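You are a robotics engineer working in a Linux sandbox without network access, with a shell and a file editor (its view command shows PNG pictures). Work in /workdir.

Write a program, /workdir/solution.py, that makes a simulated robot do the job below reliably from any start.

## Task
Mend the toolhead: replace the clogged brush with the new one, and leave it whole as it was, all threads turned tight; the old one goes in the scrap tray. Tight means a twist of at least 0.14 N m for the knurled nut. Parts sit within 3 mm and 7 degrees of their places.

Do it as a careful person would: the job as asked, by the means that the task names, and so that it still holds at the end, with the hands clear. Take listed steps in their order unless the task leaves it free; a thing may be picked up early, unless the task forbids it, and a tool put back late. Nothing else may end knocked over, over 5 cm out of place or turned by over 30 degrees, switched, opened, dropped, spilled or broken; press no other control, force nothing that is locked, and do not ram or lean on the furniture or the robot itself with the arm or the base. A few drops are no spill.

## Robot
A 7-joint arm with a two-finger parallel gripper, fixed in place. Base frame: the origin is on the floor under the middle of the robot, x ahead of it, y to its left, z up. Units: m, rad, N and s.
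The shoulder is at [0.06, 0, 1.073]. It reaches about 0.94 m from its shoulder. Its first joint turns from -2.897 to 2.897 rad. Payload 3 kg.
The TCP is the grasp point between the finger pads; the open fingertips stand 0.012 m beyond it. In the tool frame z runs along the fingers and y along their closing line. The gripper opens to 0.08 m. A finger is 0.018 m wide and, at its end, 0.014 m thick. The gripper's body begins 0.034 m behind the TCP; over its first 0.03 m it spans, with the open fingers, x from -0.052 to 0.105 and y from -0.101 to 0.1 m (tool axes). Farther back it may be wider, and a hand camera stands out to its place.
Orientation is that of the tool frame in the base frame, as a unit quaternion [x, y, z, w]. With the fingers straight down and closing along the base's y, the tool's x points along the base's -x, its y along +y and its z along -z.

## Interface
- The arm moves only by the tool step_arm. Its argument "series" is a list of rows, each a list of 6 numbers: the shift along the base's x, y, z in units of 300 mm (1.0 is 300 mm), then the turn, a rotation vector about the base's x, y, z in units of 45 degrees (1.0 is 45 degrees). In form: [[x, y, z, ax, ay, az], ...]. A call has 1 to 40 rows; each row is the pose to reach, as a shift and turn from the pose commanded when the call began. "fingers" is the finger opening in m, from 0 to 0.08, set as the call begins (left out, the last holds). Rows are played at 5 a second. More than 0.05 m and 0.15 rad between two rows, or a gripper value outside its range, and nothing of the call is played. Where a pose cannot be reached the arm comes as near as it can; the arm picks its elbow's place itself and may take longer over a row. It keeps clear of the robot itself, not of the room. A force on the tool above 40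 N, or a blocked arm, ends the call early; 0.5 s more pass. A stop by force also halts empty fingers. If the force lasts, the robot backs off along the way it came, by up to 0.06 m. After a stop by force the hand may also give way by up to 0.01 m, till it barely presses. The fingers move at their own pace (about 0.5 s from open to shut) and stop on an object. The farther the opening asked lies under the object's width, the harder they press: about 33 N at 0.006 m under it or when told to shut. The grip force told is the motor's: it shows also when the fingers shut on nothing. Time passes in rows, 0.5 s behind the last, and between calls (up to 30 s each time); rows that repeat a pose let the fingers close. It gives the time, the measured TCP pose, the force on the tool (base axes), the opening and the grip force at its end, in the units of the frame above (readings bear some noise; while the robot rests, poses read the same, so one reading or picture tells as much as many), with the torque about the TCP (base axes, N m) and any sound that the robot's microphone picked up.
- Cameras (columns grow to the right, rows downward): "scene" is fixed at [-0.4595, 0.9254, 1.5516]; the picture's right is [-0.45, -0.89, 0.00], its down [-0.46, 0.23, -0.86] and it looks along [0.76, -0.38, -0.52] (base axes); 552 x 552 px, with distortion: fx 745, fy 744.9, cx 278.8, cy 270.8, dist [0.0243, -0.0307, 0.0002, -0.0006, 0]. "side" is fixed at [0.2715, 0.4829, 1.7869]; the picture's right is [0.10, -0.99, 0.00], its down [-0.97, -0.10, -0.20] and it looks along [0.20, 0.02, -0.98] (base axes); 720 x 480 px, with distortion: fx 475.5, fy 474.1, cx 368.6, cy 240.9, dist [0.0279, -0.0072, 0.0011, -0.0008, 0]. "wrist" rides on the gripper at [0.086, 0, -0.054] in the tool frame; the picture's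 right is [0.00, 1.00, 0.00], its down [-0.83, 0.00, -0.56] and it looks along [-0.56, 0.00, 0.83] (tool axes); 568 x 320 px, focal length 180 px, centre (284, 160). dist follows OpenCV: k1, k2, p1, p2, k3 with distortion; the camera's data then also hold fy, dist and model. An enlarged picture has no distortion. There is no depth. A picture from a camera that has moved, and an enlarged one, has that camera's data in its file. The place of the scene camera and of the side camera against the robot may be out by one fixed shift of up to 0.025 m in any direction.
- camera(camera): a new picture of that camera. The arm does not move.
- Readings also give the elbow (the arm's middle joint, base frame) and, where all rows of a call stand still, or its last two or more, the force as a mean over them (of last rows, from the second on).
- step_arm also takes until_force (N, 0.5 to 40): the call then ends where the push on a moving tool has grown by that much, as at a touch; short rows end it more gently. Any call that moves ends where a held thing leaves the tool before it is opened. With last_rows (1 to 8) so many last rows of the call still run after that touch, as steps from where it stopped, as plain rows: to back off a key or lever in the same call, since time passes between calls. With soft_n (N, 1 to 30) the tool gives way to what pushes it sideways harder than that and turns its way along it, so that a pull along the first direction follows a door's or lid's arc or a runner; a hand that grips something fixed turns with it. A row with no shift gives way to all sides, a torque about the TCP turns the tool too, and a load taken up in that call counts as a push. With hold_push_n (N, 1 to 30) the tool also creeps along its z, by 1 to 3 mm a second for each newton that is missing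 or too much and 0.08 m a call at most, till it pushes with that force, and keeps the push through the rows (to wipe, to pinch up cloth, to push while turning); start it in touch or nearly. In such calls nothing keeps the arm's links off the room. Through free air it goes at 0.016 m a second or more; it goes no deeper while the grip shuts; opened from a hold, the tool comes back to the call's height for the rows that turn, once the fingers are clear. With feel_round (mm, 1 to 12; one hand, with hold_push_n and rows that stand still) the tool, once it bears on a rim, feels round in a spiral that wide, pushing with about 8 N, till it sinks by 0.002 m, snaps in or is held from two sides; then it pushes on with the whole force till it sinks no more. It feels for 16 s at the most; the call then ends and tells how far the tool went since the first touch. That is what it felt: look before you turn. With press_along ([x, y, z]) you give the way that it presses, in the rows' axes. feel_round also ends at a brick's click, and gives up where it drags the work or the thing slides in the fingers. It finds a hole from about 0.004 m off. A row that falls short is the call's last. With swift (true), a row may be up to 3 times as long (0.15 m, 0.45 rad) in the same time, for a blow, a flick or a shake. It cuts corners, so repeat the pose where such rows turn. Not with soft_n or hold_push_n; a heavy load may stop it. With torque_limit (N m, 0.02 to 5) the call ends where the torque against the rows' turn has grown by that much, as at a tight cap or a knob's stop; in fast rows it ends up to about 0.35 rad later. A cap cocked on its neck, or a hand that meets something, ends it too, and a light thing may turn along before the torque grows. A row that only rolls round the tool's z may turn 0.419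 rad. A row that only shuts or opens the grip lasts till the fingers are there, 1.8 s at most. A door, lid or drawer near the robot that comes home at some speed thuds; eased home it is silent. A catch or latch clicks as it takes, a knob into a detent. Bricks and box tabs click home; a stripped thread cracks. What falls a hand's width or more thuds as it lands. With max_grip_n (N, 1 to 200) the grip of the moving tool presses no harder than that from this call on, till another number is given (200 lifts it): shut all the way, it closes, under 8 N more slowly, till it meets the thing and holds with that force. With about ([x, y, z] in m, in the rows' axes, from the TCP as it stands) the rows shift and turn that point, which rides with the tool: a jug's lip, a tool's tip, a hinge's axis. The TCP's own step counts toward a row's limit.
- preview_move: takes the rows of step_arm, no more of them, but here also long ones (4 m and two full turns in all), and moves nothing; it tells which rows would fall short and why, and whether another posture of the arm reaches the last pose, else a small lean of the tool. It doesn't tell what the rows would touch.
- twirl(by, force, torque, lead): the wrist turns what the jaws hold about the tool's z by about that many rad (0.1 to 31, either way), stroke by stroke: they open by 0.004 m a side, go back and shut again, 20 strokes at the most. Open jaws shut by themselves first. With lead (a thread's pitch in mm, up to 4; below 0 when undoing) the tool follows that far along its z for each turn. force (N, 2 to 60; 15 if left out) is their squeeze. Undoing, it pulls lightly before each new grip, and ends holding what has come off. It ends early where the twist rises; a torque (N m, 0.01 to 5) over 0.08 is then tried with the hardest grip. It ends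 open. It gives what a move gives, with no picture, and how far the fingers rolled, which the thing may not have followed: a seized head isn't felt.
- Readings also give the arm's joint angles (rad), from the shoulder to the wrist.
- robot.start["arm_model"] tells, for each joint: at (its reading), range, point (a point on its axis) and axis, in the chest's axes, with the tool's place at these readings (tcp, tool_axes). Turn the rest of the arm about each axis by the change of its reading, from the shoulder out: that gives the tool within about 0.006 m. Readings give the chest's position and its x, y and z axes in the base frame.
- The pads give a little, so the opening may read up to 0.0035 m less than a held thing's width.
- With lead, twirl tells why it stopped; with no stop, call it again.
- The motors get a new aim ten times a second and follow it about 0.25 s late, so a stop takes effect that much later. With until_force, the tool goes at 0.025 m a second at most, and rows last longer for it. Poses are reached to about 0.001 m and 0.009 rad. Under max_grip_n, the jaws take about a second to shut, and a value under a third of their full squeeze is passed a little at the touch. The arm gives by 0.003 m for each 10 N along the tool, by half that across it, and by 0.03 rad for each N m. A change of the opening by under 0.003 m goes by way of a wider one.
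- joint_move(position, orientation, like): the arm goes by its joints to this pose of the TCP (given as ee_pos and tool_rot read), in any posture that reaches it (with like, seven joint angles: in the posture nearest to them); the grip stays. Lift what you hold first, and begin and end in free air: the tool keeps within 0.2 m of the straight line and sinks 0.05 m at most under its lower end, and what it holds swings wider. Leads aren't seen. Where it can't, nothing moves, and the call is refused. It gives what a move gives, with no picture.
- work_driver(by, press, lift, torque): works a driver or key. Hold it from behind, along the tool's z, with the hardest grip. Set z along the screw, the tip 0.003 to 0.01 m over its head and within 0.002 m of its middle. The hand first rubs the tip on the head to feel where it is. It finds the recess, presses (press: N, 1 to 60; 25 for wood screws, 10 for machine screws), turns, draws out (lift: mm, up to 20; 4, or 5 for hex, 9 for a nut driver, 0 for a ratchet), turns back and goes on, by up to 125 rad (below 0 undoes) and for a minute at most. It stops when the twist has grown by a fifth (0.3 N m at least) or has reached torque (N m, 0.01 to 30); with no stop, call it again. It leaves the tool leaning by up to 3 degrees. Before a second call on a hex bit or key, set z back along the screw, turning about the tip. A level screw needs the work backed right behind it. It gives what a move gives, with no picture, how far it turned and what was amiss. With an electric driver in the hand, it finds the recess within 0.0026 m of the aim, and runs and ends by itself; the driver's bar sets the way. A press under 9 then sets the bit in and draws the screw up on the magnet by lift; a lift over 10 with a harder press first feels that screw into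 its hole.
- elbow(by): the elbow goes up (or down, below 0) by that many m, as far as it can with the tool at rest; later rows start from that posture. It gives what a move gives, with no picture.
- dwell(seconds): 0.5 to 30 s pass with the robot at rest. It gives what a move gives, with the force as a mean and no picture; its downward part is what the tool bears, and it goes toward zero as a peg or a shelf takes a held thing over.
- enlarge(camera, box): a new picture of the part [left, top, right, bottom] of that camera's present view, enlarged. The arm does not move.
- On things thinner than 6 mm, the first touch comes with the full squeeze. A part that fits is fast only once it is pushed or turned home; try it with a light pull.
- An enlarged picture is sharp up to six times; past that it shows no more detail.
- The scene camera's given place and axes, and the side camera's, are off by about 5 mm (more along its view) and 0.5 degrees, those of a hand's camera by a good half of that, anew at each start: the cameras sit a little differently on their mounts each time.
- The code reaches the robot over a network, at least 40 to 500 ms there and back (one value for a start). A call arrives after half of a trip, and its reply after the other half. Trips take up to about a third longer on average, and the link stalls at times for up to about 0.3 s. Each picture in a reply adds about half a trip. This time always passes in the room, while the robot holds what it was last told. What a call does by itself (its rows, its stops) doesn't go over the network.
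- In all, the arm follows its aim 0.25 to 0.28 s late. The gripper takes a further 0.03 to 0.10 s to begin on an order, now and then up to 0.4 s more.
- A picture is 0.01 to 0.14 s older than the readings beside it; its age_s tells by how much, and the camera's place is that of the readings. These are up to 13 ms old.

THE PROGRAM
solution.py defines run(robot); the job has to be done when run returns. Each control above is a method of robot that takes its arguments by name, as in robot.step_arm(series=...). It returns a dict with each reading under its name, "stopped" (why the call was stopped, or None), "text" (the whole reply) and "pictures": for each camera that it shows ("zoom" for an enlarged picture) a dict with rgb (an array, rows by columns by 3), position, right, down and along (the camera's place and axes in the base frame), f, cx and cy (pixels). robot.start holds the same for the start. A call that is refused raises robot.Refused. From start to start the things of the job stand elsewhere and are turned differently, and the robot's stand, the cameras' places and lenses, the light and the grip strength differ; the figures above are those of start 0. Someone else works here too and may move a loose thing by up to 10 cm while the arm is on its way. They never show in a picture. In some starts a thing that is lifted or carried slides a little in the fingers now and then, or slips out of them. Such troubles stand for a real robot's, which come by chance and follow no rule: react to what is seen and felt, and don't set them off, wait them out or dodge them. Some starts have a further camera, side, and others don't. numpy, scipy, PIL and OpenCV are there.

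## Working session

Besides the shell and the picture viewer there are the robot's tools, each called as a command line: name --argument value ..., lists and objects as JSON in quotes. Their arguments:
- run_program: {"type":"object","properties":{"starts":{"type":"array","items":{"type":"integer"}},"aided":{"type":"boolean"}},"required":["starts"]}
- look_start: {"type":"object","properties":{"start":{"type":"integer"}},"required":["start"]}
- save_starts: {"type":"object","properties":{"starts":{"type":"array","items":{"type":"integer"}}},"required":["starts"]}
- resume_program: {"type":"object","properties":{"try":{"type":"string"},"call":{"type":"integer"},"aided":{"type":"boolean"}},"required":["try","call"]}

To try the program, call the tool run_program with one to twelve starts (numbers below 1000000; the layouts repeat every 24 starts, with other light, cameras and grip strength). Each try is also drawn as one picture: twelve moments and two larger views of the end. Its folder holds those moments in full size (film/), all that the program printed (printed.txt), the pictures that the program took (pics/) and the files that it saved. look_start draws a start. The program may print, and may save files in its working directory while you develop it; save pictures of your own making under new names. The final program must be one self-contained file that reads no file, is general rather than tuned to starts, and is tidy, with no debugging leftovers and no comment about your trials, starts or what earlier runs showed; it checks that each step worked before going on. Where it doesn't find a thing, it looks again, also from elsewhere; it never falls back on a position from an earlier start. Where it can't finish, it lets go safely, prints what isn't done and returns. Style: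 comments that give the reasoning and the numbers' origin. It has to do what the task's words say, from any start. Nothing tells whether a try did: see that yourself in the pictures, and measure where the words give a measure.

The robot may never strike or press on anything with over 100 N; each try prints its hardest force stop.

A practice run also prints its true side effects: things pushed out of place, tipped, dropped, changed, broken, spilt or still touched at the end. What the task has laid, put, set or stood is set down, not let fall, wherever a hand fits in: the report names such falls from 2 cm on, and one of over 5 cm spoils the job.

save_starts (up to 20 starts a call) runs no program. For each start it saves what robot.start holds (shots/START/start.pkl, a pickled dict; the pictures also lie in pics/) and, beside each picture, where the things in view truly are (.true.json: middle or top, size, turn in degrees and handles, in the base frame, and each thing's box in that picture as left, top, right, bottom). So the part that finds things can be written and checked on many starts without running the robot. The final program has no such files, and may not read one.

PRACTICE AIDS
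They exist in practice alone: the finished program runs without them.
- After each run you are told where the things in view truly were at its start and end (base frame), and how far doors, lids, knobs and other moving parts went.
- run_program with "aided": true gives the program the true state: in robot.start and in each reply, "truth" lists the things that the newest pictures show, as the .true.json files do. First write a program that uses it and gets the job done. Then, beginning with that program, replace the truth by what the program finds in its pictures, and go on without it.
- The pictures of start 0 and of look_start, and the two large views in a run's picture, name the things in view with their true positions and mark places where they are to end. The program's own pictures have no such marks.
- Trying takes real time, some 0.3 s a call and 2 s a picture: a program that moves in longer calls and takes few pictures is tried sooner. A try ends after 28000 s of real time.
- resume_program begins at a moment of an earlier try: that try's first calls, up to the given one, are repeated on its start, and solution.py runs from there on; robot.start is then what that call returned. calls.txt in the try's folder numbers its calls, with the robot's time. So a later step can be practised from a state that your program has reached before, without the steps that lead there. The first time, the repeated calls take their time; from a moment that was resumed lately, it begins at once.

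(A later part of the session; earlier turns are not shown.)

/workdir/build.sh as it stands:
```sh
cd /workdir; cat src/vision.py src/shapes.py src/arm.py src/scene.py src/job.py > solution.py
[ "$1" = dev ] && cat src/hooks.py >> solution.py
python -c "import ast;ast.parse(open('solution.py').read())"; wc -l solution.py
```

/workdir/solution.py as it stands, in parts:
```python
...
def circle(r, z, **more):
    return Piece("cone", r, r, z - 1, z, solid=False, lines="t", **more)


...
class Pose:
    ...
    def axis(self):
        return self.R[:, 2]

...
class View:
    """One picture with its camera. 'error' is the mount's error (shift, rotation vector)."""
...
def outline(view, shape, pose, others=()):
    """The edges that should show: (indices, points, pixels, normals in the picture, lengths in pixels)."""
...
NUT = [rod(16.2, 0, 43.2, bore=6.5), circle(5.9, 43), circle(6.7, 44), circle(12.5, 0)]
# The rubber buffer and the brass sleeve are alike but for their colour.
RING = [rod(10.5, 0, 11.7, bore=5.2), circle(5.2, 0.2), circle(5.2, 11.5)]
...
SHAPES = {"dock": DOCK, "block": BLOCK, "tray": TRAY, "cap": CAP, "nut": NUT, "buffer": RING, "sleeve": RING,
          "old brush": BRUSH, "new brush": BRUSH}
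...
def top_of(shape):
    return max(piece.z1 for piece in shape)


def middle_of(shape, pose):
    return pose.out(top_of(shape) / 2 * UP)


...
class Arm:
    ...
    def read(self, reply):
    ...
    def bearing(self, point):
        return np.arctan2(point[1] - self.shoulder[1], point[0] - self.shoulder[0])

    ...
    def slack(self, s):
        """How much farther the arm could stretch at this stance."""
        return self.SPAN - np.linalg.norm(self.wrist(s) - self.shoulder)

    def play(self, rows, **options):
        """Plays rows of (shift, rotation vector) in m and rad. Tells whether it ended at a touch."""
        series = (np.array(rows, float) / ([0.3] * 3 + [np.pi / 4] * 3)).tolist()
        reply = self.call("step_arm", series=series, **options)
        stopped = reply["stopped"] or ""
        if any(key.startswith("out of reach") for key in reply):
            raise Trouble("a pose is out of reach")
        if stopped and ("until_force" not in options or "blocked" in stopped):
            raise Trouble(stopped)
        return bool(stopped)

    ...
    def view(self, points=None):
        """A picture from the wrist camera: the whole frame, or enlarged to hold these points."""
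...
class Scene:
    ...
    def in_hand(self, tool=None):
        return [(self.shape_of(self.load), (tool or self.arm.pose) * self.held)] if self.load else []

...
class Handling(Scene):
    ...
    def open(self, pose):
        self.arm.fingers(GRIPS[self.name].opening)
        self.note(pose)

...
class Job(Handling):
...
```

```bash
cd /workdir && cat src/job.py
```

```text
# ---------------------------------------------------------------------------------------------
# Taking and putting
# ---------------------------------------------------------------------------------------------

PALM = 34 * MM      # behind the TCP


@dataclass
class Grip:
    """How a part is gripped. The heights are the TCP's along the part, in mm, as it stands, lies or is upside down."""
    width: float
    opening: float
    standing: float
    lying: float
    upside_down: float = 0
    tilts: tuple = (0, 0.3, 0.55)       # for a standing part, the best first; they lean toward what is far away


GRIPS = {"cap": Grip(44 * MM, 0.07, 85, 80, 25),
         # Held by its top, so that the palm stays over the brush's tip when the nut is on its thread.
         "nut": Grip(32 * MM, 0.055, 46, 32, 6, (0, 0.3)),
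         # An upright hand meets the brush's tip before it gets down to the rings; leaning 50 degrees it holds both.
         "buffer": Grip(21 * MM, 0.04, 12, 6, 0, (0.87,)),
         "sleeve": Grip(21 * MM, 0.04, 12, 6, 0, (0.87,)),
         # Taken with the hand leaning back, it lies nearly level once the hand leans forward.
         "old brush": Grip(8 * MM, 0.03, 90, 75, tilts=(-0.78, -0.65)),
         # By the shaft above the rings, which ride on its collar.
         "new brush": Grip(7 * MM, 0.03, 99, 99)}


class Handling(Scene):
    def lean(self):
        """The hand's tilt at which the held part is upright."""
        return np.arctan2(self.held.axis[0], -self.held.axis[2])

    def grip_at(self, name, yaw, tilt):
        """The stance that grips a part, the fingertips 1.5 mm or more over what it rests on."""
        pose, grip = self.places[name], GRIPS[name]
        height = grip.lying if is_level(pose) else grip.standing if pose.axis[2] > 0 else grip.upside_down
        point = pose.out(height * MM * UP)
        if is_level(pose):      # the closing line goes square across it
            yaw += wrap(2 * (np.arctan2(pose.axis[1], pose.axis[0]) - yaw)) / 2
        lowest = self.floor(point[None])[0, 2] + (1.5 + 12 * np.cos(tilt) + 9 * abs(np.sin(tilt))) * MM
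        return stance([*point[:2], max(point[2], lowest)], yaw, tilt)

    def plan_grip(self, name):
        """The best stance to take a part with, such that it can then be put where it belongs."""
        pose, ignore = self.places[name], self.together(name)
        yaws, tilts = self.yaws(pose.p), GRIPS[name].tilts
        if is_level(pose):
            top = np.arctan2(pose.axis[1], pose.axis[0])
            along = [yaw for yaw in top + np.pi * np.arange(-2, 4) if yaws[0] <= yaw <= yaws[-1]]
            # Leaning 45 degrees toward its top, the hand stands it up by leaning as far back.
            cost, s = self.best([self.grip_at(name, yaw, 0.8) for yaw in along if np.cos(yaw - top) > 0], ignore)
            if cost < 4 and name != "old brush":
                return s
            # Else it is taken from above, and laid down again in a better place.
            return self.best([self.grip_at(name, yaw, tilt) for yaw in along for tilt in (0, 0.3, -0.15)], ignore)[1]
        if pose.axis[2] < 0 and name not in RINGS:
            tilts = (-0.6,)       # to be laid on its side first
        elif name in RINGS and not any(name in self.threaded(brush) for brush in BRUSHES):
            tilts = (0.7, 0.3, 0)      # more would bring the hand's body down on the table
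        options = []
        for tilt in tilts:
            cost, s = self.best([self.grip_at(name, yaw, tilt) for yaw in yaws], ignore)
            if not self.on_head(name):
                point = self.seat(name).out(GRIPS[name].standing * MM * UP)
                cost += self.best([stance(point, yaw, tilt) for yaw in self.yaws(point)], self.together("dock"))[0]
            options.append((cost + abs(tilt - tilts[0]), s))
        return min(options, key=lambda option: option[0])[1]

    def descend(self, goal, opening):
        """Comes down to a stance with the fingers that far open."""
        arm = self.arm
        arm.fingers(opening)
        arm.settle(at_height(goal, arm.pose.p[2]))
        if arm.slide(goal, stride=0.02) and arm.pose.p[2] - goal[2] > 4 * MM:
            raise Trouble("the hand met something on its way down")
        arm.settle(at_height(goal, max(goal[2], arm.pose.p[2] - MM)))

    def riders(self, name):
        """The part and those that come along with it, each with its height along it once it is upright."""
        pose, parts = self.places[name], {name: 0.0}
        if name in BRUSHES:
            parts.update(zip(self.threaded(name), RING_SEATS))
        elif name == "buffer" and np.linalg.norm(self.places["sleeve"].p - pose.out(12 * MM * UP)) < 5 * MM:
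            parts["sleeve"] = 12 * MM
        return parts

    def shut(self, name):
        """Shuts the fingers on a part, and checks its width; the pads give by up to 3.5 mm."""
        arm = self.arm
        arm.fingers(0.0)
        if not -4 * MM < arm.opening - GRIPS[name].width < 3 * MM:
            self.lose(name)
            raise Trouble(f"the fingers missed the {name}")
        arm.gripped, self.load = arm.opening, self.riders(name)
        # The pads centre it between them and square it to their closing line.
        self.held = arm.pose.inverse() * self.places[name]
        self.held = Pose(self.held.p * [1, 0, 1], tool_at(stance([0, 0, 0], 0, self.lean())).R.T)
        for part in self.load:
            del self.places[part]

    def grip(self, name):
        """Goes to a part and shuts the fingers on it."""
        goal = self.approach(lambda: self.plan_grip(name))
        # The top of a stack shows best, and tells where what is under it stands.
        top = list(self.riders(name))[-1] if name in RINGS else name
        self.require(top)
        if top != name:
            self.places[name] = self.places[top] * Pose(-12 * MM * UP)
        self.descend(self.grip_at(name, *goal[3:]), GRIPS[name].opening)
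        self.shut(name)

    def comes_free(self, twist=0.0):
        """Raises the held part by 6 mm, turning it, and weighs it. If the toolhead came along, it is set back.

        A part weighs under 0.7 N, and the toolhead, which only stands in its dock, over 2 N.
        """
        arm = self.arm
        before = arm.stance
        arm.move(before + [0, 0, 6 * MM, twist, 0], pace=1.5 * MM)
        if arm.load() > -1.3:
            return True
        arm.slide(at_height(arm.stance, before[2]))
        return False

    def lift(self):
        """Draws the load straight up and aloft, gently, since it has to come off or out of its post."""
        arm = self.arm
        start = arm.stance
        if arm.slide(self.aloft(start), force=6, stride=0.025):
            name = self.name
            arm.slide(start)
            self.let_go(arm.pose * self.held)
            raise Trouble(f"the {name} is caught")

    def take(self, name):
        self.grip(name)
        self.lift()

    def note(self, pose):
        """Notes that the load is out of the fingers, in that pose."""
        for part, height in self.load.items():
            self.places[part] = pose * Pose(height * UP)
        self.load = {}

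    def open(self, pose):
        self.arm.fingers(GRIPS[self.name].opening)
        self.note(pose)

    def let_go(self, pose):
        self.open(pose)
        self.arm.move(self.aloft(self.arm.stance), pace=0.015)

    def leave(self, pose, within=6 * MM):
        """Lets go, and looks whether the parts are where they were put. If not, they will be searched for."""
        parts = list(self.load)
        self.let_go(pose)
        if abs(self.arm.stance[4]) > 0.4:
            self.travel(self.lookout(middle_of(SHAPES[parts[0]], pose), 0.8))
        for part in parts:
            if not self.measure(part, within):
                self.lose(part)

    def upright(self, foot, yaw):
        """The stance that stands the held part upright with its foot there."""
        return stance(foot - tool_at(stance([0, 0, 0], yaw, self.lean())).R @ self.held.p, yaw, self.lean())

    def plan_upright(self, foot, ignore):
        return self.best([self.upright(foot, yaw) for yaw in self.yaws(foot)], ignore)[1]

    def lower(self, foot, mouth, slack=4 * MM, tip=None):
        """Lowers the held part till it rests with its foot at that point, or no more than slack over it.

        It is lined up over the height mouth. tip is the height of a brush's tip that the palm must not meet.
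        """
        arm, yaw = self.arm, self.arm.stance[3]

        def aim(offset=np.zeros(3)):
            self.measure_held()
            return self.upright(foot + offset, yaw)

        goal = aim()
        arm.settle(at_height(goal, arm.pose.p[2]))
        over = goal[2] + mouth - foot[2] + 0.012
        if arm.pose.p[2] > over + 0.02:
            if arm.slide(at_height(goal, over), stride=0.06):
                raise Trouble(f"the {self.name} met something on its way down")
            goal = aim()
        # Where it catches on a rim, it is raised a little and tried 1.8 mm to each side.
        for side in range(5):
            arm.settle(at_height(goal, arm.pose.p[2]))
            bottom = max(goal[2] - 7 * MM, goal[2] + self.table.z + 2 * MM - arm.hull(goal)[:, 2].min())
            if tip and abs(goal[4]) < 0.75:
                bottom = max(bottom, tip + 2 * MM - PALM / np.cos(goal[4]))
            arm.slide(at_height(goal, bottom))
            rest = arm.pose.p[2] - goal[2]
            if rest < -5.5 * MM:
                raise Trouble(f"the {self.name} finds nothing to rest on")
            if rest < max(slack, bottom - goal[2] + 2 * MM):
                return
            arm.slide(at_height(arm.stance, arm.pose.p[2] + 4 * MM), force=6)
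            goal = aim(1.8 * MM * heading(yaw + side * np.pi / 2))
        raise Trouble(f"the {self.name} does not go down")

    def park(self):
        """Stands the held part on the table."""
        goal = self.approach(lambda: self.plan_upright(self.parking(), ()))
        foot = self.floor((tool_at(goal) * self.held).p[None])[0]
        self.lower(foot, foot[2], slack=8 * MM)
        self.leave(Pose(foot))

    def lay(self, place, allowed, ignore, check=None):
        """Lays the held part on its side at the floor point that place gives, its top in an allowed direction."""
        arm, name = self.arm, self.name
        self.measure_held()

        def laid(yaw):
            # A brush is let down foot first, 10 degrees off level, which keeps the hand over the tray's rim.
            tilt = self.lean() - np.sign(self.lean()) * (1.4 if name in BRUSHES else np.pi / 2)
            part = tool_at(stance([0, 0, 0], yaw, tilt)) * self.held
            lowest = np.vstack(rims(self.shape_of(self.load), part))[:, 2].min()
            s = stance(spot - [*middle_of(SHAPES[name], part)[:2], lowest], yaw, tilt)
            s[2] += max(spot[2] + 2 * MM - arm.hull(s)[:, 2].min(), 0)
            return s, np.arctan2(part.axis[1], part.axis[0])

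        def planner():
            nonlocal spot
            spot = place()
            return self.best([s for s, top in map(laid, self.yaws(spot)) if allowed(top, spot)], ignore)[1]

        spot = None
        yaw = self.approach(planner)[3]
        if check:
            self.require(check, 8 * MM)
            spot = place()
        self.measure_held()
        goal, top = laid(yaw)
        arm.settle(at_height(goal, arm.pose.p[2]))
        if not arm.slide(at_height(goal, goal[2] + 0.025), stride=0.06):
            arm.slide(at_height(goal, goal[2] - 3 * MM), force=2.5)
        if arm.pose.p[2] - goal[2] > 0.012:
            raise Trouble(f"the {name} does not get down")
        if check:
            self.require(check, 8 * MM)
        self.leave(lying(name, top).moved(spot), 12 * MM)

    def lay_handy(self):
        """Lays the held part on the table with its top toward the robot's left, where a leaning hand reaches well."""
        self.lay(self.parking, lambda top, spot: np.cos(top - self.arm.bearing(spot) - 2.2) > 0.85, ())

    def recover(self, trouble):
        """Gets the hand clear after a trouble. What it still carries, it keeps."""
        arm = self.arm
        if self.load and isinstance(trouble, Slipped):
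            self.lose(*self.load)
            arm.gripped, width = None, arm.gripped
            arm.load()
            arm.gripped = width
        if self.load and (not arm.gripped or arm.empty()):
            self.lose(*self.load)
            self.open(arm.pose * self.held)
        elif not self.load:
            arm.fingers(min(arm.opening + 0.015, 0.08))
        if "cap" in self.places or self.load:
            top = self.aloft(arm.stance)
            if arm.pose.p[2] < top[2]:
                arm.slide(top, force=8, stride=0.03)


# ---------------------------------------------------------------------------------------------
# The job
# ---------------------------------------------------------------------------------------------

class Job(Handling):
    def __init__(self, robot):
        super().__init__(robot)
        self.camera = robot.start["pictures"]["scene"]
        self.ready = False      # the table is mapped and the camera calibrated
        self.tight = False      # the nut
        self.fast = False       # the cap
        self.checked = False    # the last look

    def look_round(self):
        self.survey(self.camera)
        self.measure_toolhead()
        self.ready = True

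    def cap_off(self):
        self.grip("cap")
        # A straight pull would lift the whole toolhead; a small twist pops the cap, and it must rise meanwhile,
        # or it snaps on again. The first twist is toward the middle of the wrist's range.
        way = np.sign(self.yaws(self.arm.pose.p).mean() - self.arm.stance[3])
        if not any(self.comes_free(way * twist) for twist in (0.25, 0.5, -0.5)):
            self.let_go(self.seat("cap"))
            raise Trouble("the cap does not come off")
        self.lift()

    def nut_stance(self, yaw):
        """Upright over the nut, the palm 3 mm clear of the brush's tip; the fingertips then hold its top 5 mm."""
        return stance([*self.places["dock"].p[:2], self.brush_tip() - PALM + 3 * MM], yaw, 0)

    def down_to_nut(self, yaw):
        self.approach(lambda: self.nut_stance(yaw))
        self.require("nut")
        self.descend(self.nut_stance(yaw), 0.05)

    def nut_off(self):
        """Undoes the nut in strokes over the wrist's whole range; its 22 rad take five.

        The toolhead hangs on it meanwhile, square in its dock, and sinks away as the thread ends.
        So the nut is never let go half off, where it would fall back askew and bind.
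        """
        arm, yaws = self.arm, self.yaws(self.places["dock"].p)
        self.down_to_nut(yaws[1])
        for stroke in range(1, 9):
            self.shut("nut")
            if self.comes_free(yaws[-2] - yaws[1]):
                return self.lift()
            self.open(self.seat("nut").moved(THREAD * min(stroke / 5, 1) * UP))
            arm.move(self.nut_stance(yaws[1]))
            arm.settle(self.nut_stance(yaws[1]))
        raise Trouble("the nut does not come off")

    def rings_on(self):
        """Threads the held rings on the new brush, wherever that stands."""
        height = RING_SEATS[len(self.threaded("new brush"))]

        def foot():
            return self.places["new brush"].out(height * UP)

        self.approach(lambda: self.plan_upright(foot(), self.together("new brush")))
        self.require("new brush")
        tip = self.places["new brush"].p[2] + top_of(BRUSH)
        self.lower(foot(), tip, slack=8 * MM, tip=tip)
        self.leave(Pose(foot()))

    def into_tray(self):
        def along_tray(top, _):
            return abs(np.sin(top - self.places["tray"].yaw)) < 0.55

        self.lay(lambda: self.places["tray"].out(FLOORS["tray"] * UP), along_tray, ("tray",), check="tray")

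    def mount(self, rise=0.0):
        """Lowers the held part onto or into the toolhead, till it rests that high over its seat. Gives that pose."""
        name = self.name
        self.approach(lambda: self.plan_upright(self.seat(name).p, self.together("dock")))
        self.measure("dock")
        pose = self.seat(name).moved(rise * UP)
        if name == "new brush":
            self.lower(pose.p, self.table.z + top_of(DOCK), slack=6 * MM)
        else:
            self.lower(pose.p, self.brush_tip(), tip=self.brush_tip() if name == "nut" else None)
        return pose

    def brush_in(self):
        self.leave(self.mount())

    def nut_on(self):
        self.let_go(self.mount(THREAD))

    def tighten(self):
        """Turns the nut down to 0.23 N m: well over the 0.14 asked for, and under the 0.3 at which the pads slip."""
        arm = self.arm
        self.down_to_nut(arm.bearing(self.places["dock"].p) + 0.8)
        for _ in range(6):
            stopped = arm.call("twirl", by=7.5, force=20, torque=0.23, lead=1.5)["stopped"] or ""
            if stopped:
                break
            arm.settle(self.nut_stance(arm.stance[3]))
        arm.fingers(0.055)
        arm.move(self.aloft(arm.stance), pace=0.015)
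        if not self.locate("nut", self.seat("nut")):
            self.lose("nut")
            raise Trouble("the nut is not on the toolhead")
        # A nut that binds askew gives the twist too, but stands high.
        if self.places["nut"].p[2] - self.seat("nut").p[2] > THREAD / 2:
            self.nut_off()
            raise Trouble("the nut did not run down its thread")
        if "rose to the torque" not in stopped:
            raise Trouble("the nut is not tight yet")
        self.tight = True

    def cap_on(self):
        self.mount()
        self.press_cap()

    def press_cap(self):
        """Pushes the cap home, no harder than it needs, and tries it with a light pull."""
        arm = self.arm
        if not self.load:
            self.grip("cap")
        for force in (14, 22, 32):
            rows = [[0, 0, -k * MM, 0, 0, 0] for k in range(2, 27, 2)]
            if not arm.play(rows, until_force=force):
                arm.play(-np.array(rows))
            if not self.comes_free():
                self.leave(self.seat("cap"))
                self.fast = "cap" not in self.lost
                return
            arm.slide(at_height(arm.stance, arm.pose.p[2] - 0.012))
        raise Trouble("the cap does not hold")

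    def last_look(self):
        """Someone may have moved the tray or the brush in it meanwhile."""
        self.travel(self.lookout(self.places["tray"].p, 0.0))
        self.glance(self.arm.view())
        self.require("tray", 8 * MM)
        self.require("old brush", 12 * MM)
        self.checked = True

    def scrapped(self):
        pose = self.places.get("old brush")
        return pose is not None and self.over("tray", pose.out(np.outer([0, top_of(BRUSH)], UP))).all()

    def missing(self):
        """The parts that the toolhead still lacks, in the order in which they go on."""
        brush = self.on_head("new brush")
        rings = self.threaded("new brush") if brush else []
        there = {"new brush": brush, "buffer": rings[:1] == RINGS[:1], "sleeve": rings == RINGS,
                 "nut": self.tight, "cap": self.fast}
        return [name for name in there if not there[name]]

    def where_to(self):
        """The step that puts the held part where it has to go now."""
        name = self.name
        if name == "old brush":
            return self.into_tray
        if abs(self.lean()) > 1.05:
            return self.lay_handy
        if name in RINGS and name not in self.lost:
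            rings = self.threaded("new brush") + list(self.load)
            if rings == RINGS[:len(rings)] and not is_level(self.places["new brush"]):
                return self.rings_on
        elif name == self.missing()[0] and name not in self.lost:
            return {"new brush": self.brush_in, "nut": self.nut_on, "cap": self.cap_on}[name]
        return self.park

    def next_step(self):
        """The step that the state of things calls for, so the work goes on from wherever a trouble left it."""
        if not self.ready:
            return self.look_round
        if self.lost and self.name not in self.lost:
            return partial(self.find, self.lost[0])
        if self.load:
            return self.where_to()
        part = next(iter(self.missing()), None)
        if part not in (None, "cap") and self.on_head("cap"):
            return self.cap_off
        if part not in (None, "cap", "nut") and self.on_head("nut"):
            return self.nut_off
        # The rings go straight from the old brush onto the new one, and ride on that into the toolhead.
        for brush in BRUSHES:
            rings = self.threaded(brush)
            if rings and (brush == "old brush" or rings != RINGS[:len(rings)]):
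                return partial(self.take, "buffer" if "sleeve" in self.riders("buffer") else rings[-1])
        if not self.scrapped():
            return partial(self.take, "old brush")
        if part is None:
            return None if self.checked else self.last_look
        if part in ("nut", "cap") and self.on_head(part):
            return self.tighten if part == "nut" else self.press_cap
        return partial(self.take, part)

    def work(self):
        """Does step after step. A whole job has 17; the rest is for second tries."""
        troubles = 0
        for _ in range(70):
            step = self.next_step()
            if step is None:
                return
            try:
                step()
            except Trouble as trouble:
                print("Trouble:", trouble)
                troubles += 1
                if troubles > 14:
                    break
                with suppress(Trouble):
                    self.recover(trouble)
        raise Hopeless("too many tries")

    def withdraw(self):
        """Sets down what the hand still holds, on a bare spot or else where it is, and gets clear."""
        arm = self.arm
        with suppress(Trouble):
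            if self.load:
                self.park() if abs(self.lean()) < 1.05 else self.lay_handy()
        with suppress(Trouble):
            if self.load:
                arm.slide(at_height(arm.stance, self.table.z), stride=0.02)
                self.let_go(arm.pose * self.held)
        with suppress(Trouble):
            arm.slide(at_height(arm.stance, arm.pose.p[2] + 0.04), force=8, stride=0.04)

    def undone(self):
        if not self.ready:
            return ["all of the job"]
        return ([] if self.scrapped() else ["the old brush is not in the tray"]) + [
            f"the {name} is not fitted" for name in self.missing()]


def run(robot):
    job = Job(robot)
    try:
        job.work()
    except Hopeless as reason:
        print("Stopping:", reason)
    job.withdraw()
    undone = job.undone()
    print("Not done: " + "; ".join(undone) if undone else "The toolhead is mended, and the old brush is in the tray.")
```

```bash
cd /workdir && cat src/hooks.py; cat show.sh dev.py reheld.py
```

```text
# ======================= DEV HOOKS =======================
import pickle, time, traceback, sys, os
np.set_printoptions(precision=4, suppress=True, linewidth=220)
LOG = []; SHEET = []; TRUTH = {}; NAMES = {'cap':'storage cap','nut':'knurled nut','old brush':'clogged brush','new brush':'new brush','block':'brush block','tray':'scrap tray','dock':'toolhead body','rings':'rubber buffer'}
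class Spy:
    def __init__(s, robot): s._r = robot; s.start = robot.start; s.Refused = robot.Refused; s.n = 0; s.t = 0
    def __getattr__(s, name):
        f = getattr(s._r, name)
        def g(**k):
            r = f(**k); s.n += 1; s.t = r.get('t', s.t)
            for t in r.get('truth') or []:
                if 'centre' in t or t['name'] not in TRUTH or 'centre' not in TRUTH[t['name']]: TRUTH[t['name']] = t
            st = r.get('stopped'); extra = {q: r[q] for q in r if q in ('heard', 'fingers rolled', 'strokes') or q.startswith('out of')}
            if st or extra or name in ('twirl', 'dwell'):
                print('   #%d %s p=%s w=%.4f/%s F=%s' % (s.n, name, r.get('ee_pos'), r.get('grip_width', 0), r.get('grip_force'), r.get('mean force', r.get('ft_force'))), (st or '').replace('the force on the tool changed by as much as was asked', 'TOUCH').split('; the commanded')[0][:150], extra or '')
            return r
        return g
_vinit = View.__init__
def _vi(s, picture, opening, error):
    _vinit(s, picture, opening, error); s.src = ({k: picture[k] for k in ('rgb', 'position', 'right', 'down', 'along', 'f', 'cx', 'cy')}, opening); s.no = SPY.n
View.__init__ = _vi
def _draw(view, shape, pose, tag, others=()):
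    im = np.clip(view.rgb, 0, 255).astype('u1').copy()
    if pose is not None:
        for p in outline(view, shape, pose, others)[2]: cv2.circle(im, tuple(np.round(p * 16).astype(int)), 8, (255, 255, 0), -1, cv2.LINE_AA, 4)
    cv2.putText(im, '%d %s' % (view.no, tag), (3, 16), 0, .55, (255, 255, 255), 1, cv2.LINE_AA); SHEET.append(im)
def _terr(name, pose):
    t = TRUTH.get(NAMES[name])
    if not t or 'centre' not in t: return ''
    mid = {'dock': .043}.get(name, top_of(SHAPES[name]) / 2 if name != 'rings' else .006)
    return 'err %s tilt %s' % (((pose.out([0, 0, mid]) - t['centre']) * 1e3).round(1), t.get('tilt'))
LAST = {}
_fs, _fh, _se = fit_standing, fit_held, search
def fit_standing(views, shape, pose, within, oblong=False, others=()):
    r = _fs(views, shape, pose, within, oblong, others); LAST['fit'] = (views, shape, pose, within, oblong, others, r); return r
def fit_held(view, shape, held):
    r = _fh(view, shape, held); LAST['held'] = (view, shape, held, r); return r
def _pk(o):
    if isinstance(o, View): return ('view', o.src[0], o.src[1], o.camera.p, o.camera.R, o.no)
    if isinstance(o, Pose): return ('pose', o.p, o.R)
    if isinstance(o, Piece): return ('piece', o.__dict__)
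    if isinstance(o, (list, tuple)): return [_pk(x) for x in o]
    if isinstance(o, dict): return {k: _pk(v) for k, v in o.items()}
    return o
def _wrap(cls, name, after):
    f = getattr(cls, name)
    def g(s, *a, **k):
        r = f(s, *a, **k); after(s, r, *a, **k); return r
    setattr(cls, name, g)
def _a_measure(s, r, name, *a, **k):
    views, shape, pose, within, ob, others, (P, sup) = LAST['fit']
    print('  #%d measure %s sup %.2f d=%s' % (SPY.n, name, sup, ((P.p - pose.p) * 1e3).round(1)), _terr(name, P))
    _draw(views[0], shape, P, '%s %.2f' % (name, sup), others); LOG.append(('measure', name, _pk(LAST['fit']), dict(TRUTH)))
def _a_held(s, r):
    view, shape, held, (P, sup) = LAST['held']
    sw = lambda h: np.arctan2(h.axis[0], -h.axis[2])
    print('  #%d held %s sup %.2f dfoot=%s swing %.3f side %.3f' % (SPY.n, s.name, sup, ((P.p - held.p) * 1e3).round(1), sw(P) - sw(held), P.axis[1]), _terr(s.name, view.tool * P))
    _draw(view, shape, view.tool * P, 'held %s %.2f' % (s.name, sup)); LOG.append(('held', s.name, _pk(LAST['held']), dict(TRUTH)))
_view = Arm.view
def _v(s, points=None):
    v = _view(s, points); LAST['view'] = v; return v
Arm.view = _v
def _a_glance(s, r):
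    errs = {n: _terr(n, p) for n, p in s.places.items() if n in ('block', 'tray', 'cap', 'nut')}
    off = {n: e for n, e in errs.items() if e and np.abs(np.array(e[5:e.index(']')].split(), float)[:2]).max() > 5}
    if r or off: print('  #%d glance moved=%s' % (SPY.n, r), off)
    LOG.append(('glance', None, _pk((LAST['view'], s.places, s.in_hand())), dict(TRUTH)))
def _a_approach(s, r, *a): print('  #%d at %s yaw %.0f (rel %.0f) tilt %.0f slack %.3f' % (SPY.n, r[:3], np.degrees(r[3]), np.degrees(r[3] - s.arm.bearing(r)), np.degrees(r[4]), s.arm.slack(r)))
def _a_lower(s, r, *a): print('  #%d lowered %s rest %.1f' % (SPY.n, s.name, r * 1e3), 'xy', ((s.arm.pose * s.held).p - a[0])[:2].round(4) * 1e3)
def _a_hold(s, r, name, *a): print('  #%d hold %s w %.4f F %s' % (SPY.n, name, s.arm.opening, s.arm.reply['grip_force']), s.held.p)
def _a_head(s, r): print('  error', (s.arm.error * 1e3).round(1), {n: (p.p.round(4), _terr(n, p)) for n, p in s.places.items() if n in ('dock', 'tray', 'block', 'new brush')})
for _n, _f in (('measure', _a_measure), ('measure_held', _a_held), ('glance', _a_glance), ('approach', _a_approach), ('lower', _a_lower), ('hold', _a_hold), ('measure_toolhead', _a_head)): _wrap(Job, _n, _f)
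def _pre(name):
    f = getattr(Job, name)
    def g(s, *a, **k):
        print('== %s call %d t %.0f real %.0f' % (name, SPY.n, SPY.t, time.time() - T0)); return f(s, *a, **k)
    g.__name__ = name; setattr(Job, name, g)
for _n in ('survey', 'measure_toolhead', 'cap_off', 'nut_off', 'move_rings', 'scrap_old_brush', 'new_brush_in', 'nut_on', 'cap_on'): _pre(_n)
_run = run
def run(robot):
    global SPY, T0
    SPY = Spy(robot); T0 = time.time()
    out = sys.stdout; sys.stdout = open('log.txt', 'w', buffering=1); last = 'END'
    try: _run(SPY)
    except Exception as e:
        traceback.print_exc(file=sys.stdout); last = 'EXC %r' % e
        try:
            print('FAILED at call', SPY.n); SPY.dwell(seconds=2)
            for c in ('wrist', 'scene'): SPY.camera(camera=c)
        except Exception: pass
    print('truth', {n: (t.get('centre'), t.get('tilt')) for n, t in TRUTH.items()}); print('real', time.time() - T0)
    sys.stdout.close(); sys.stdout = out; print(last[:200])
    pickle.dump(LOG, open('log.pkl', 'wb'))
    if SHEET:
        SHEET.extend([SHEET[0] * 0] * (-len(SHEET) % 4))
        cv2.imwrite('sheet.jpg', np.vstack([np.hstack(SHEET[i:i + 4]) for i in range(0, len(SHEET), 4)])[:, :, ::-1])
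SURE = 0.3
for r in "$@"; do echo "=== $r"; grep -v '^  File\|^    \S\|^     *[~^]\|^Trace\|^  error\|^truth' runs/$r/log.txt | cut -c1-220; done
import pickle,sys,numpy as np,cv2,json
sys.path.insert(0,'/workdir/src')
from vision import *
np.set_printoptions(precision=4, suppress=True, linewidth=200)
def data(s): return pickle.load(open(f'/workdir/runs/017_start{s}/data.pkl','rb'))
def loadpic(path):
    j=json.load(open(path[:-4]+'.json')); j['rgb']=cv2.imread(path)[:,:,::-1].copy(); return j
def draw(view,items,k=2,others=(),crop=None):
    im=cv2.resize(np.clip(view.rgb,0,255).astype('u1'),None,fx=k,fy=k,interpolation=cv2.INTER_CUBIC)
    for n,(shape,pose) in enumerate(items):
        _,_,uv,_,_=outline(view,shape,pose,others)
        for p in uv: cv2.circle(im,tuple(np.round(((p+.5)*k-.5)*16).astype(int)),14,[(255,255,0),(255,0,255),(0,255,0),(0,255,255)][n%4],-1,cv2.LINE_AA,4)
    return im
def sheet(ims,cols,out='/tmp/v/a.png'):
    h=max(i.shape[0] for i in ims); w=max(i.shape[1] for i in ims)
    M=np.zeros((h*((len(ims)+cols-1)//cols),w*cols,3),'u1')
    for n,i in enumerate(ims): M[n//cols*h:n//cols*h+i.shape[0],n%cols*w:n%cols*w+i.shape[1]]=i
    cv2.imwrite(out,M[:,:,::-1])
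exec(open('/workdir/src/shapes.py').read())
def unpk(o):
    if isinstance(o,tuple) and o and isinstance(o[0],str):
        if o[0]=='view':
            v=View(o[1],o[2],np.zeros(6)); v.camera=Pose(o[3],o[4]); v.no=o[5]; return v
        if o[0]=='pose': return Pose(o[1],o[2])
        if o[0]=='piece': p=rod(1,0,1); p.__dict__.update(o[1]); return p
    if isinstance(o,list): return [unpk(x) for x in o]
    if isinstance(o,dict): return {k:unpk(v) for k,v in o.items()}
    return o
def log(run): return pickle.load(open(f'/workdir/runs/{run}/log.pkl','rb'))
from dev import *
import glob,sys
NAMES = {'cap':'storage cap','nut':'knurled nut','old brush':'clogged brush','new brush':'new brush','rings':'rubber buffer'}
which=sys.argv[1]; ims=[]; rows=[]
for f in sorted(sum([glob.glob('runs/%s*'%r) for r in sys.argv[2].split(',')],[])):
    prev=None
    for kind,name,d,T in log(f[5:]):
        if kind=='measure' and name==which: prev=None
        if kind=='held' and name==which:
            v,shape,held,(P0,sup0)=unpk(d)
            if name!='new brush': shape=SHAPES[name]
            if prev is not None and v.no-prev[0]<12: held=prev[1]
            P,sup=fit_held(v,shape,held); prev=(v.no,P)
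            t=T[NAMES[name]]; W=v.tool*P; mid=top_of(SHAPES[name])/2 if name!='rings' else .006
            e=(W.out([0,0,mid])-t['centre'])*1e3; sw=lambda h: np.arctan2(h.axis[0],-h.axis[2])
            tl=np.degrees(np.arccos(W.axis[2])); rows.append(np.r_[e,tl-t['tilt'],sup])
            if np.abs(e).max()>2.5 or abs(tl-t['tilt'])>1.5 or sup<.5:
                print(f[5:],v.no,'sup %.2f'%sup,'d',((P.p-held.p)*1e3).round(1),'sw %.3f'%(sw(P)-sw(held)),'err',e.round(1),'tilt %.1f/%d'%(tl,t['tilt']),'tool tilt %.0f'%np.degrees(sw(held)))
                im=draw(v,[(shape,W)],k=2)[:,268:868]; cv2.putText(im,f[9:]+' %d'%v.no,(5,20),0,.7,(255,255,255),2); ims.append(im)
rows=np.array(rows); print(len(rows),rows.mean(0),rows.std(0))
if ims: sheet(ims[:6],3)
```

```bash
cd /workdir && cat > src/hooks.py <<'EOF'


# ======================= DEV HOOKS =======================
import pickle, time, traceback, sys, os
np.set_printoptions(precision=4, suppress=True, linewidth=220)
LOG = []; SHEET = []; TRUTH = {}; LAST = {}; STATE = {'step': None, 'count': {}}
NAMES = {'cap':'storage cap','nut':'knurled nut','old brush':'clogged brush','new brush':'new brush','block':'brush block','tray':'scrap tray','dock':'toolhead body','buffer':'rubber buffer','sleeve':'brass sleeve'}
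class Spy:
    def __init__(s, robot): s._r = robot; s.start = robot.start; s.Refused = robot.Refused; s.n = 0; s.t = 0; s.drop = None
    def __getattr__(s, name):
        f = getattr(s._r, name)
        def g(**k):
            r = f(**k); s.n += 1; s.t = r.get('t', s.t)
            for t in r.get('truth') or []:
                if 'centre' in t or t['name'] not in TRUTH or 'centre' not in TRUTH[t['name']]: TRUTH[t['name']] = t
            st = r.get('stopped'); extra = {q: r[q] for q in r if q in ('heard', 'fingers rolled', 'strokes') or q.startswith('out of')}
            if st or extra or name in ('twirl', 'dwell'):
                print('   #%d %s p=%s w=%.4f/%s F=%s' % (s.n, name, r.get('ee_pos'), r.get('grip_width', 0), r.get('grip_force'), r.get('mean force', r.get('ft_force'))), (st or '').replace('the force on the tool changed by as much as was asked', 'TOUCH').split('; the commanded')[0][:150], extra or '')
            if s.drop and name == 'step_arm' and s.drop(r):
                s.drop = None; print('   #%d INJECTED DROP at' % s.n, r['ee_pos'])
                s._r.step_arm(series=[[0] * 6] * 3, fingers=min(r['grip_width'] + .012, .08)); s.n += 1
                r = s._r.step_arm(series=[[0] * 6] * 3, fingers=0); s.n += 1; r['stopped'] = 'the held thing left the tool'
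            return r
        return g
_vinit = View.__init__
def _vi(s, picture, opening, error):
    _vinit(s, picture, opening, error); s.src = ({k: picture[k] for k in ('rgb', 'position', 'right', 'down', 'along', 'f', 'cx', 'cy')}, opening); s.no = SPY.n
View.__init__ = _vi
def _draw(view, shape, pose, tag, others=()):
    im = np.clip(view.rgb, 0, 255).astype('u1').copy()
    if pose is not None:
        for p in outline(view, shape, pose, others)[2]: cv2.circle(im, tuple(np.round(p * 16).astype(int)), 8, (255, 255, 0), -1, cv2.LINE_AA, 4)
    cv2.putText(im, '%d %s' % (view.no, tag), (3, 16), 0, .55, (255, 255, 255), 1, cv2.LINE_AA); SHEET.append(im)
def _terr(name, pose):
    t = TRUTH.get(NAMES[name])
    if not t or 'centre' not in t: return ''
    mid = {'dock': .043}.get(name, top_of(SHAPES[name]) / 2)
    return 'err %s tilt %.0f/%s' % (((pose.out([0, 0, mid]) - t['centre']) * 1e3).round(1), np.degrees(np.arccos(np.clip(pose.axis[2], -1, 1))), t.get('tilt'))
_fh, _rc = fit_held, ring_colour
def fit_held(view, shape, held):
    r = _fh(view, shape, held); LAST['held'] = (view, shape, held, r); return r
def ring_colour(*a):
    LAST['rc'] = _rc(*a); return LAST['rc']
def _pk(o):
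    if isinstance(o, View): return ('view', o.src[0], o.src[1], o.camera.p, o.camera.R, o.no)
    if isinstance(o, Pose): return ('pose', o.p, o.R)
    if isinstance(o, Piece): return ('piece', o.__dict__)
    if isinstance(o, (list, tuple)): return [_pk(x) for x in o]
    if isinstance(o, dict): return {k: _pk(v) for k, v in o.items()}
    return o
def _wrap(cls, name, after):
    f = getattr(cls, name)
    def g(s, *a, **k):
        r = f(s, *a, **k); after(s, r, *a, **k); return r
    g.__name__ = name; setattr(cls, name, g)
_accept = Scene.accept
def accept(s, name, views, P, sup, others):
    old = s.places[name]; LAST['rc'] = None
    r = _accept(s, name, views, P, sup, others)
    print('  #%d %s %s %s sup %.2f %s d=%s' % (SPY.n, 'measure' if len(views) == 1 else 'locate', name, 'ok' if r else 'NO', sup, '' if LAST['rc'] is None else 'col %.2f' % LAST['rc'], ((P.p - old.p) * 1e3).round(1)), _terr(name, P))
    for v in views: _draw(v, SHAPES[name], P, '%s %.2f' % (name, sup), others)
    LOG.append(('measure', name, _pk((views, old, P, sup, others)), dict(TRUTH))); return r
Scene.accept = accept
def _a_held(s, r):
    view, shape, held, (P, sup) = LAST['held']
    sw = lambda h: np.arctan2(h.axis[0], -h.axis[2])
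    print('  #%d held %s sup %.2f dfoot=%s swing %.3f side %.3f' % (SPY.n, s.name, sup, ((P.p - held.p) * 1e3).round(1), sw(P) - sw(held), P.axis[1]), _terr(s.name, view.tool * P))
    _draw(view, shape, view.tool * P, 'held %s %.2f' % (s.name, sup)); LOG.append(('held', s.name, _pk(LAST['held']), dict(TRUTH)))
_view = Arm.view
def _v(s, points=None):
    v = _view(s, points); LAST['view'] = v; return v
Arm.view = _v
def _a_glance(s, r, view):
    errs = {n: _terr(n, p) for n, p in s.places.items() if n in ('block', 'tray', 'cap', 'nut')}
    off = {n: e for n, e in errs.items() if e and np.abs(np.array(e[5:e.index(']')].split(), float)[:2]).max() > 5}
    if r or off: print('  #%d glance moved=%s' % (SPY.n, r), off)
    LOG.append(('glance', None, _pk((view, s.places, s.in_hand())), dict(TRUTH)))
def _a_guesses(s, r, name, views, tried):
    print('  #%d guesses %s' % (SPY.n, name), [(middle_of(SHAPES[name], p).round(3).tolist(), _terr(name, p)) for p in r])
    for v in views[-2:]: _draw(v, SHAPES[name], r[0] if r else None, 'guess ' + name)
    LOG.append(('guesses', name, _pk((views, s.places, s.lost, tried, s.table.views, s.table.z, s.arm.shoulder)), dict(TRUTH)))
def _a_approach(s, r, *a): print('  #%d at %s yaw %.0f (rel %.0f) tilt %.0f slack %.3f' % (SPY.n, r[:3], np.degrees(r[3]), np.degrees(r[3] - s.arm.bearing(r)), np.degrees(r[4]), s.arm.slack(r)))
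def _a_lower(s, r, foot, *a, **k): print('  #%d lowered %s off' % (SPY.n, s.name), (((s.arm.pose * s.held).p - foot) * 1e3).round(1))
def _a_shut(s, r, name, *a): print('  #%d shut %s w %.4f' % (SPY.n, list(s.load), s.arm.opening), s.held.p)
def _a_head(s, r): print('  error', (s.arm.error * 1e3).round(1), {n: (p.p.round(4), _terr(n, p)) for n, p in s.places.items() if n in ('dock', 'tray', 'block', 'new brush')})
for _n, _f in (('measure_held', _a_held), ('glance', _a_glance), ('guesses', _a_guesses), ('approach', _a_approach), ('lower', _a_lower), ('shut', _a_shut), ('measure_toolhead', _a_head)): _wrap(Job, _n, _f)
_next = Job.next_step
def next_step(s):
    step = _next(s)
    label = 'end' if step is None else step.func.__name__ + ' ' + step.args[0] if isinstance(step, partial) else step.__name__ + (' ' + s.name if s.load and step.__name__ in ('park', 'lay_handy') else '')
    print('== %s call %d t %.0f real %.0f cpu %.0f' % (label, SPY.n, SPY.t, time.time() - T0, time.process_time()), 'lost %s' % s.lost if s.lost else '')
    STATE['count'][label] = STATE['count'].get(label, 0) + 1; STATE.setdefault('steps', []).append(label)
    SPY.drop = None
    for lab, nth, cond in PLAN:
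        if lab == label and nth == STATE['count'][label]: SPY.drop = partial(cond, s, s.arm.pose.p.copy())
    return step
Job.next_step = next_step
def moved(d):       # drop once the hand has gone that far sideways with its load
    return lambda s, p0, r: bool(s.load) and np.hypot(*(np.array(r['ee_pos']) - p0)[:2]) > d
def lifted(d):      # drop once the load is that high over where it was gripped
    def f(s, p0, r):
        if not s.load: return False
        return r['ee_pos'][2] - LAST.setdefault(('z', id(f)), r['ee_pos'][2]) > d
    return f
def at_once(s, p0, r): return bool(s.load)
PLANS = {}
PLAN = []
_run = run
def run(robot):
    global SPY, T0, PLAN
    SPY = Spy(robot); T0 = time.time()
    out = sys.stdout; sys.stdout = open('log.txt', 'w', buffering=1); last = 'END'
    key = '%.3f %.3f' % tuple(robot.start['pictures']['scene']['position'][:2]); PLAN = PLANS.get(key, [])
    print('key', key, os.getcwd(), PLAN and [p[:2] for p in PLAN])
    try: _run(SPY)
    except Exception as e:
        traceback.print_exc(file=sys.stdout); last = 'EXC %r' % e
        try:
            print('FAILED at call', SPY.n); SPY.dwell(seconds=2)
            for c in ('wrist', 'scene'): SPY.camera(camera=c)
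        except Exception: pass
    print('truth', {n: (t.get('centre'), t.get('tilt')) for n, t in TRUTH.items()}); print('real', time.time() - T0)
    sys.stdout.close(); sys.stdout = out
    print(last[:200], '|', ' | '.join(l.strip()[:90] for l in open('log.txt') if l.startswith(('Trouble', 'Stopping', 'Not done', 'The toolhead')))[:700])
    pickle.dump(LOG, open('log.pkl', 'wb'))
    if SHEET:
        SHEET.extend([SHEET[0] * 0] * (-len(SHEET) % 4))
        for j in range(0, len(SHEET), 16):
            cv2.imwrite('sheet%d.jpg' % (j // 16), np.vstack([np.hstack(SHEET[i:i + 4]) for i in range(j, min(j + 16, len(SHEET)), 4)])[:, :, ::-1])
EOF
bash build.sh dev; nproc; free -g | head -2; python - <<'EOF'
import ast,builtins,symtable
src=open('/workdir/solution.py').read()
top=symtable.symtable(src,'s','exec')
g={s.get_name() for s in top.get_symbols() if s.is_assigned() or s.is_imported() or s.is_namespace()}
def walk(t):
    for s in t.get_symbols():
        if s.is_global() and s.is_referenced() and s.get_name() not in g and not hasattr(builtins,s.get_name()): print(t.get_name(),s.get_name())
    for c in t.get_children(): walk(c)
walk(top)
EOF
```

```text
1840 solution.py
2
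               total        used        free      shared  buff/cache   available
Mem:               3           0           3           0           0           3
_vi SPY
accept SPY
_a_held SPY
_a_glance SPY
_a_guesses SPY
_a_approach SPY
_a_lower SPY
_a_shut SPY
next_step SPY
next_step T0
run SPY
run T0
```

run_program --starts '[1,2,4,7]' --aided true

```text
start 1: the program ran to its end; ended at 752 s after 403 calls; force stops 0; side effects: none; picture: runs/024_start1/film.png
truly, at the start (base frame, m): new brush middle [0.297, 0.768, 0.806], turned -56.0 degrees; knurled nut middle [0.474, 0.615, 0.834], turned -45.0 degrees; storage cap middle [0.474, 0.615, 0.849], turned -45.0 degrees; clogged brush middle [0.474, 0.615, 0.832], turned -45.0 degrees; scrap tray top [0.695, 0.425, 0.744], turned -37.0 degrees
truly, at the end (base frame, m): new brush middle [0.473, 0.616, 0.832], turned -51.0 degrees; knurled nut middle [0.474, 0.615, 0.834], turned -35.0 degrees; storage cap middle [0.474, 0.615, 0.849], turned -65.0 degrees; clogged brush middle [0.693, 0.426, 0.752], turned 80.0 degrees; scrap tray top [0.696, 0.424, 0.744], turned -37.0 degrees; scrap tray middle [0.696, 0.424, 0.755], turned -37.0 degrees; toolhead body middle [0.474, 0.615, 0.783], turned -45.0 degrees
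END | The toolhead is mended, and the old brush is in the tray.

start 2: the program ran to its end; ended at 973 s after 399 calls; force stops 0; side effects: none; picture: runs/024_start2/film.png
truly, at the start (base frame, m): new brush middle [0.406, 0.696, 0.806], turned -13.0 degrees; knurled nut middle [0.438, 0.509, 0.834], turned -45.0 degrees; storage cap middle [0.438, 0.509, 0.849], turned -45.0 degrees; clogged brush middle [0.438, 0.509, 0.832], turned -45.0 degrees; scrap tray top [0.559, 0.382, 0.744], turned -18.0 degrees
truly, at the end (base frame, m): new brush middle [0.319, 0.425, 0.749], turned 111.0 degrees; rubber buffer middle [0.357, 0.44, 0.75], turned 117.0 degrees; brass sleeve middle [0.382, 0.478, 0.751], turned -69.0 degrees; knurled nut middle [0.153, 0.698, 0.762], turned 163.0 degrees; storage cap middle [0.293, 0.641, 0.762], turned -143.0 degrees; clogged brush middle [0.566, 0.381, 0.752], turned -87.0 degrees; scrap tray top [0.558, 0.382, 0.744], turned -18.0 degrees; toolhead body middle [0.438, 0.509, 0.783], turned -45.0 degrees; scrap tray middle [0.558, 0.382, 0.755], turned -18.0 degrees; brush block middle [0.372, 0.706, 0.766], turned -12.0 degrees
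END | Trouble: a part slipped from the fingers | Trouble: the new brush finds nothing to rest on | Trouble: the place is out of reach | Trouble: the place is out of reach | Trouble: the place is out of reach | Trouble: the place is out of reach | Trouble: the place is out of reach | Trouble: the place is out of reach | Trouble: the place is out of reach | Trouble: the place is out of reach | Trouble: the place is out of reach | Trouble: the place is out of reach | Trouble: the place is out of reach | Trouble: the place is out of reach | Trouble: the place is out of reach | Stopping: too many tries | Not done: the new brush is not fitted; the buffer is not fitted; the sleeve is not fitted;

start 4: the program ran to its end; ended at 920 s after 452 calls; force stops 0; side effects: none; picture: runs/024_start4/film.png
truly, at the start (base frame, m): new brush middle [0.453, 0.61, 0.806], turned -50.0 degrees; knurled nut middle [0.58, 0.58, 0.834], turned -45.0 degrees; storage cap middle [0.58, 0.58, 0.849], turned -45.0 degrees; clogged brush middle [0.58, 0.58, 0.832], turned -45.0 degrees; scrap tray top [0.776, 0.434, 0.744], turned -17.0 degrees
truly, at the end (base frame, m): new brush middle [0.579, 0.58, 0.832], turned 46.0 degrees; knurled nut middle [0.579, 0.58, 0.834], turned 56.0 degrees; storage cap middle [0.579, 0.58, 0.849], turned -152.0 degrees; clogged brush middle [0.771, 0.435, 0.752], turned 87.0 degrees; scrap tray top [0.776, 0.434, 0.744], turned -17.0 degrees; scrap tray middle [0.776, 0.434, 0.755], turned -17.0 degrees; toolhead body middle [0.579, 0.58, 0.783], turned -45.0 degrees; brush block middle [0.431, 0.637, 0.766], turned -50.0 degrees
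END | Trouble: the tray is not where it should be | The toolhead is mended, and the old brush is in the tray.

start 7: the program ran to its end; ended at 645 s after 286 calls; force stops 0; side effects: none; picture: runs/024_start7/film.png
truly, at the start (base frame, m): new brush middle [0.579, 0.628, 0.806], turned -23.0 degrees; knurled nut middle [0.58, 0.509, 0.834], turned -45.0 degrees; storage cap middle [0.58, 0.509, 0.849], turned -45.0 degrees; clogged brush middle [0.58, 0.509, 0.832], turned -45.0 degrees; scrap tray top [0.743, 0.33, 0.744], turned -34.0 degrees; toolhead body middle [0.58, 0.509, 0.783], turned -45.0 degrees
truly, at the end (base frame, m): new brush middle [0.579, 0.628, 0.806], turned -23.0 degrees; rubber buffer middle [0.579, 0.628, 0.808], turned -147.0 degrees; brass sleeve middle [0.579, 0.628, 0.82], turned -147.0 degrees; knurled nut middle [0.44, 0.493, 0.762], turned 0.0 degrees; storage cap middle [0.335, 0.654, 0.794], turned -62.0 degrees; clogged brush middle [0.741, 0.332, 0.752], turned 33.0 degrees; scrap tray top [0.744, 0.332, 0.744], turned -34.0 degrees; toolhead body middle [0.58, 0.51, 0.783], turned -45.0 degrees; leaflet middle [0.757, 0.709, 0.873], turned -45.0 degrees; brush block middle [0.547, 0.642, 0.766], turned -23.0 degrees; scrap tray middle [0.744, 0.332, 0.755], turned -34.0 degrees
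END | Trouble: the new brush is not where it should be | Trouble: the place is out of reach | Trouble: the place is out of reach | Trouble: the place is out of reach | Trouble: the place is out of reach | Trouble: the place is out of reach | Trouble: the place is out of reach | Trouble: the place is out of reach | Trouble: the place is out of reach | Trouble: the place is out of reach | Trouble: the place is out of reach | Trouble: the place is out of reach | Trouble: the place is out of reach | Trouble: the place is out of reach | Trouble: the place is out of reach | Stopping: too many tries | Not done: the new brush is not fitted; the buffer is not fitted; the sleeve is not fitted;
```

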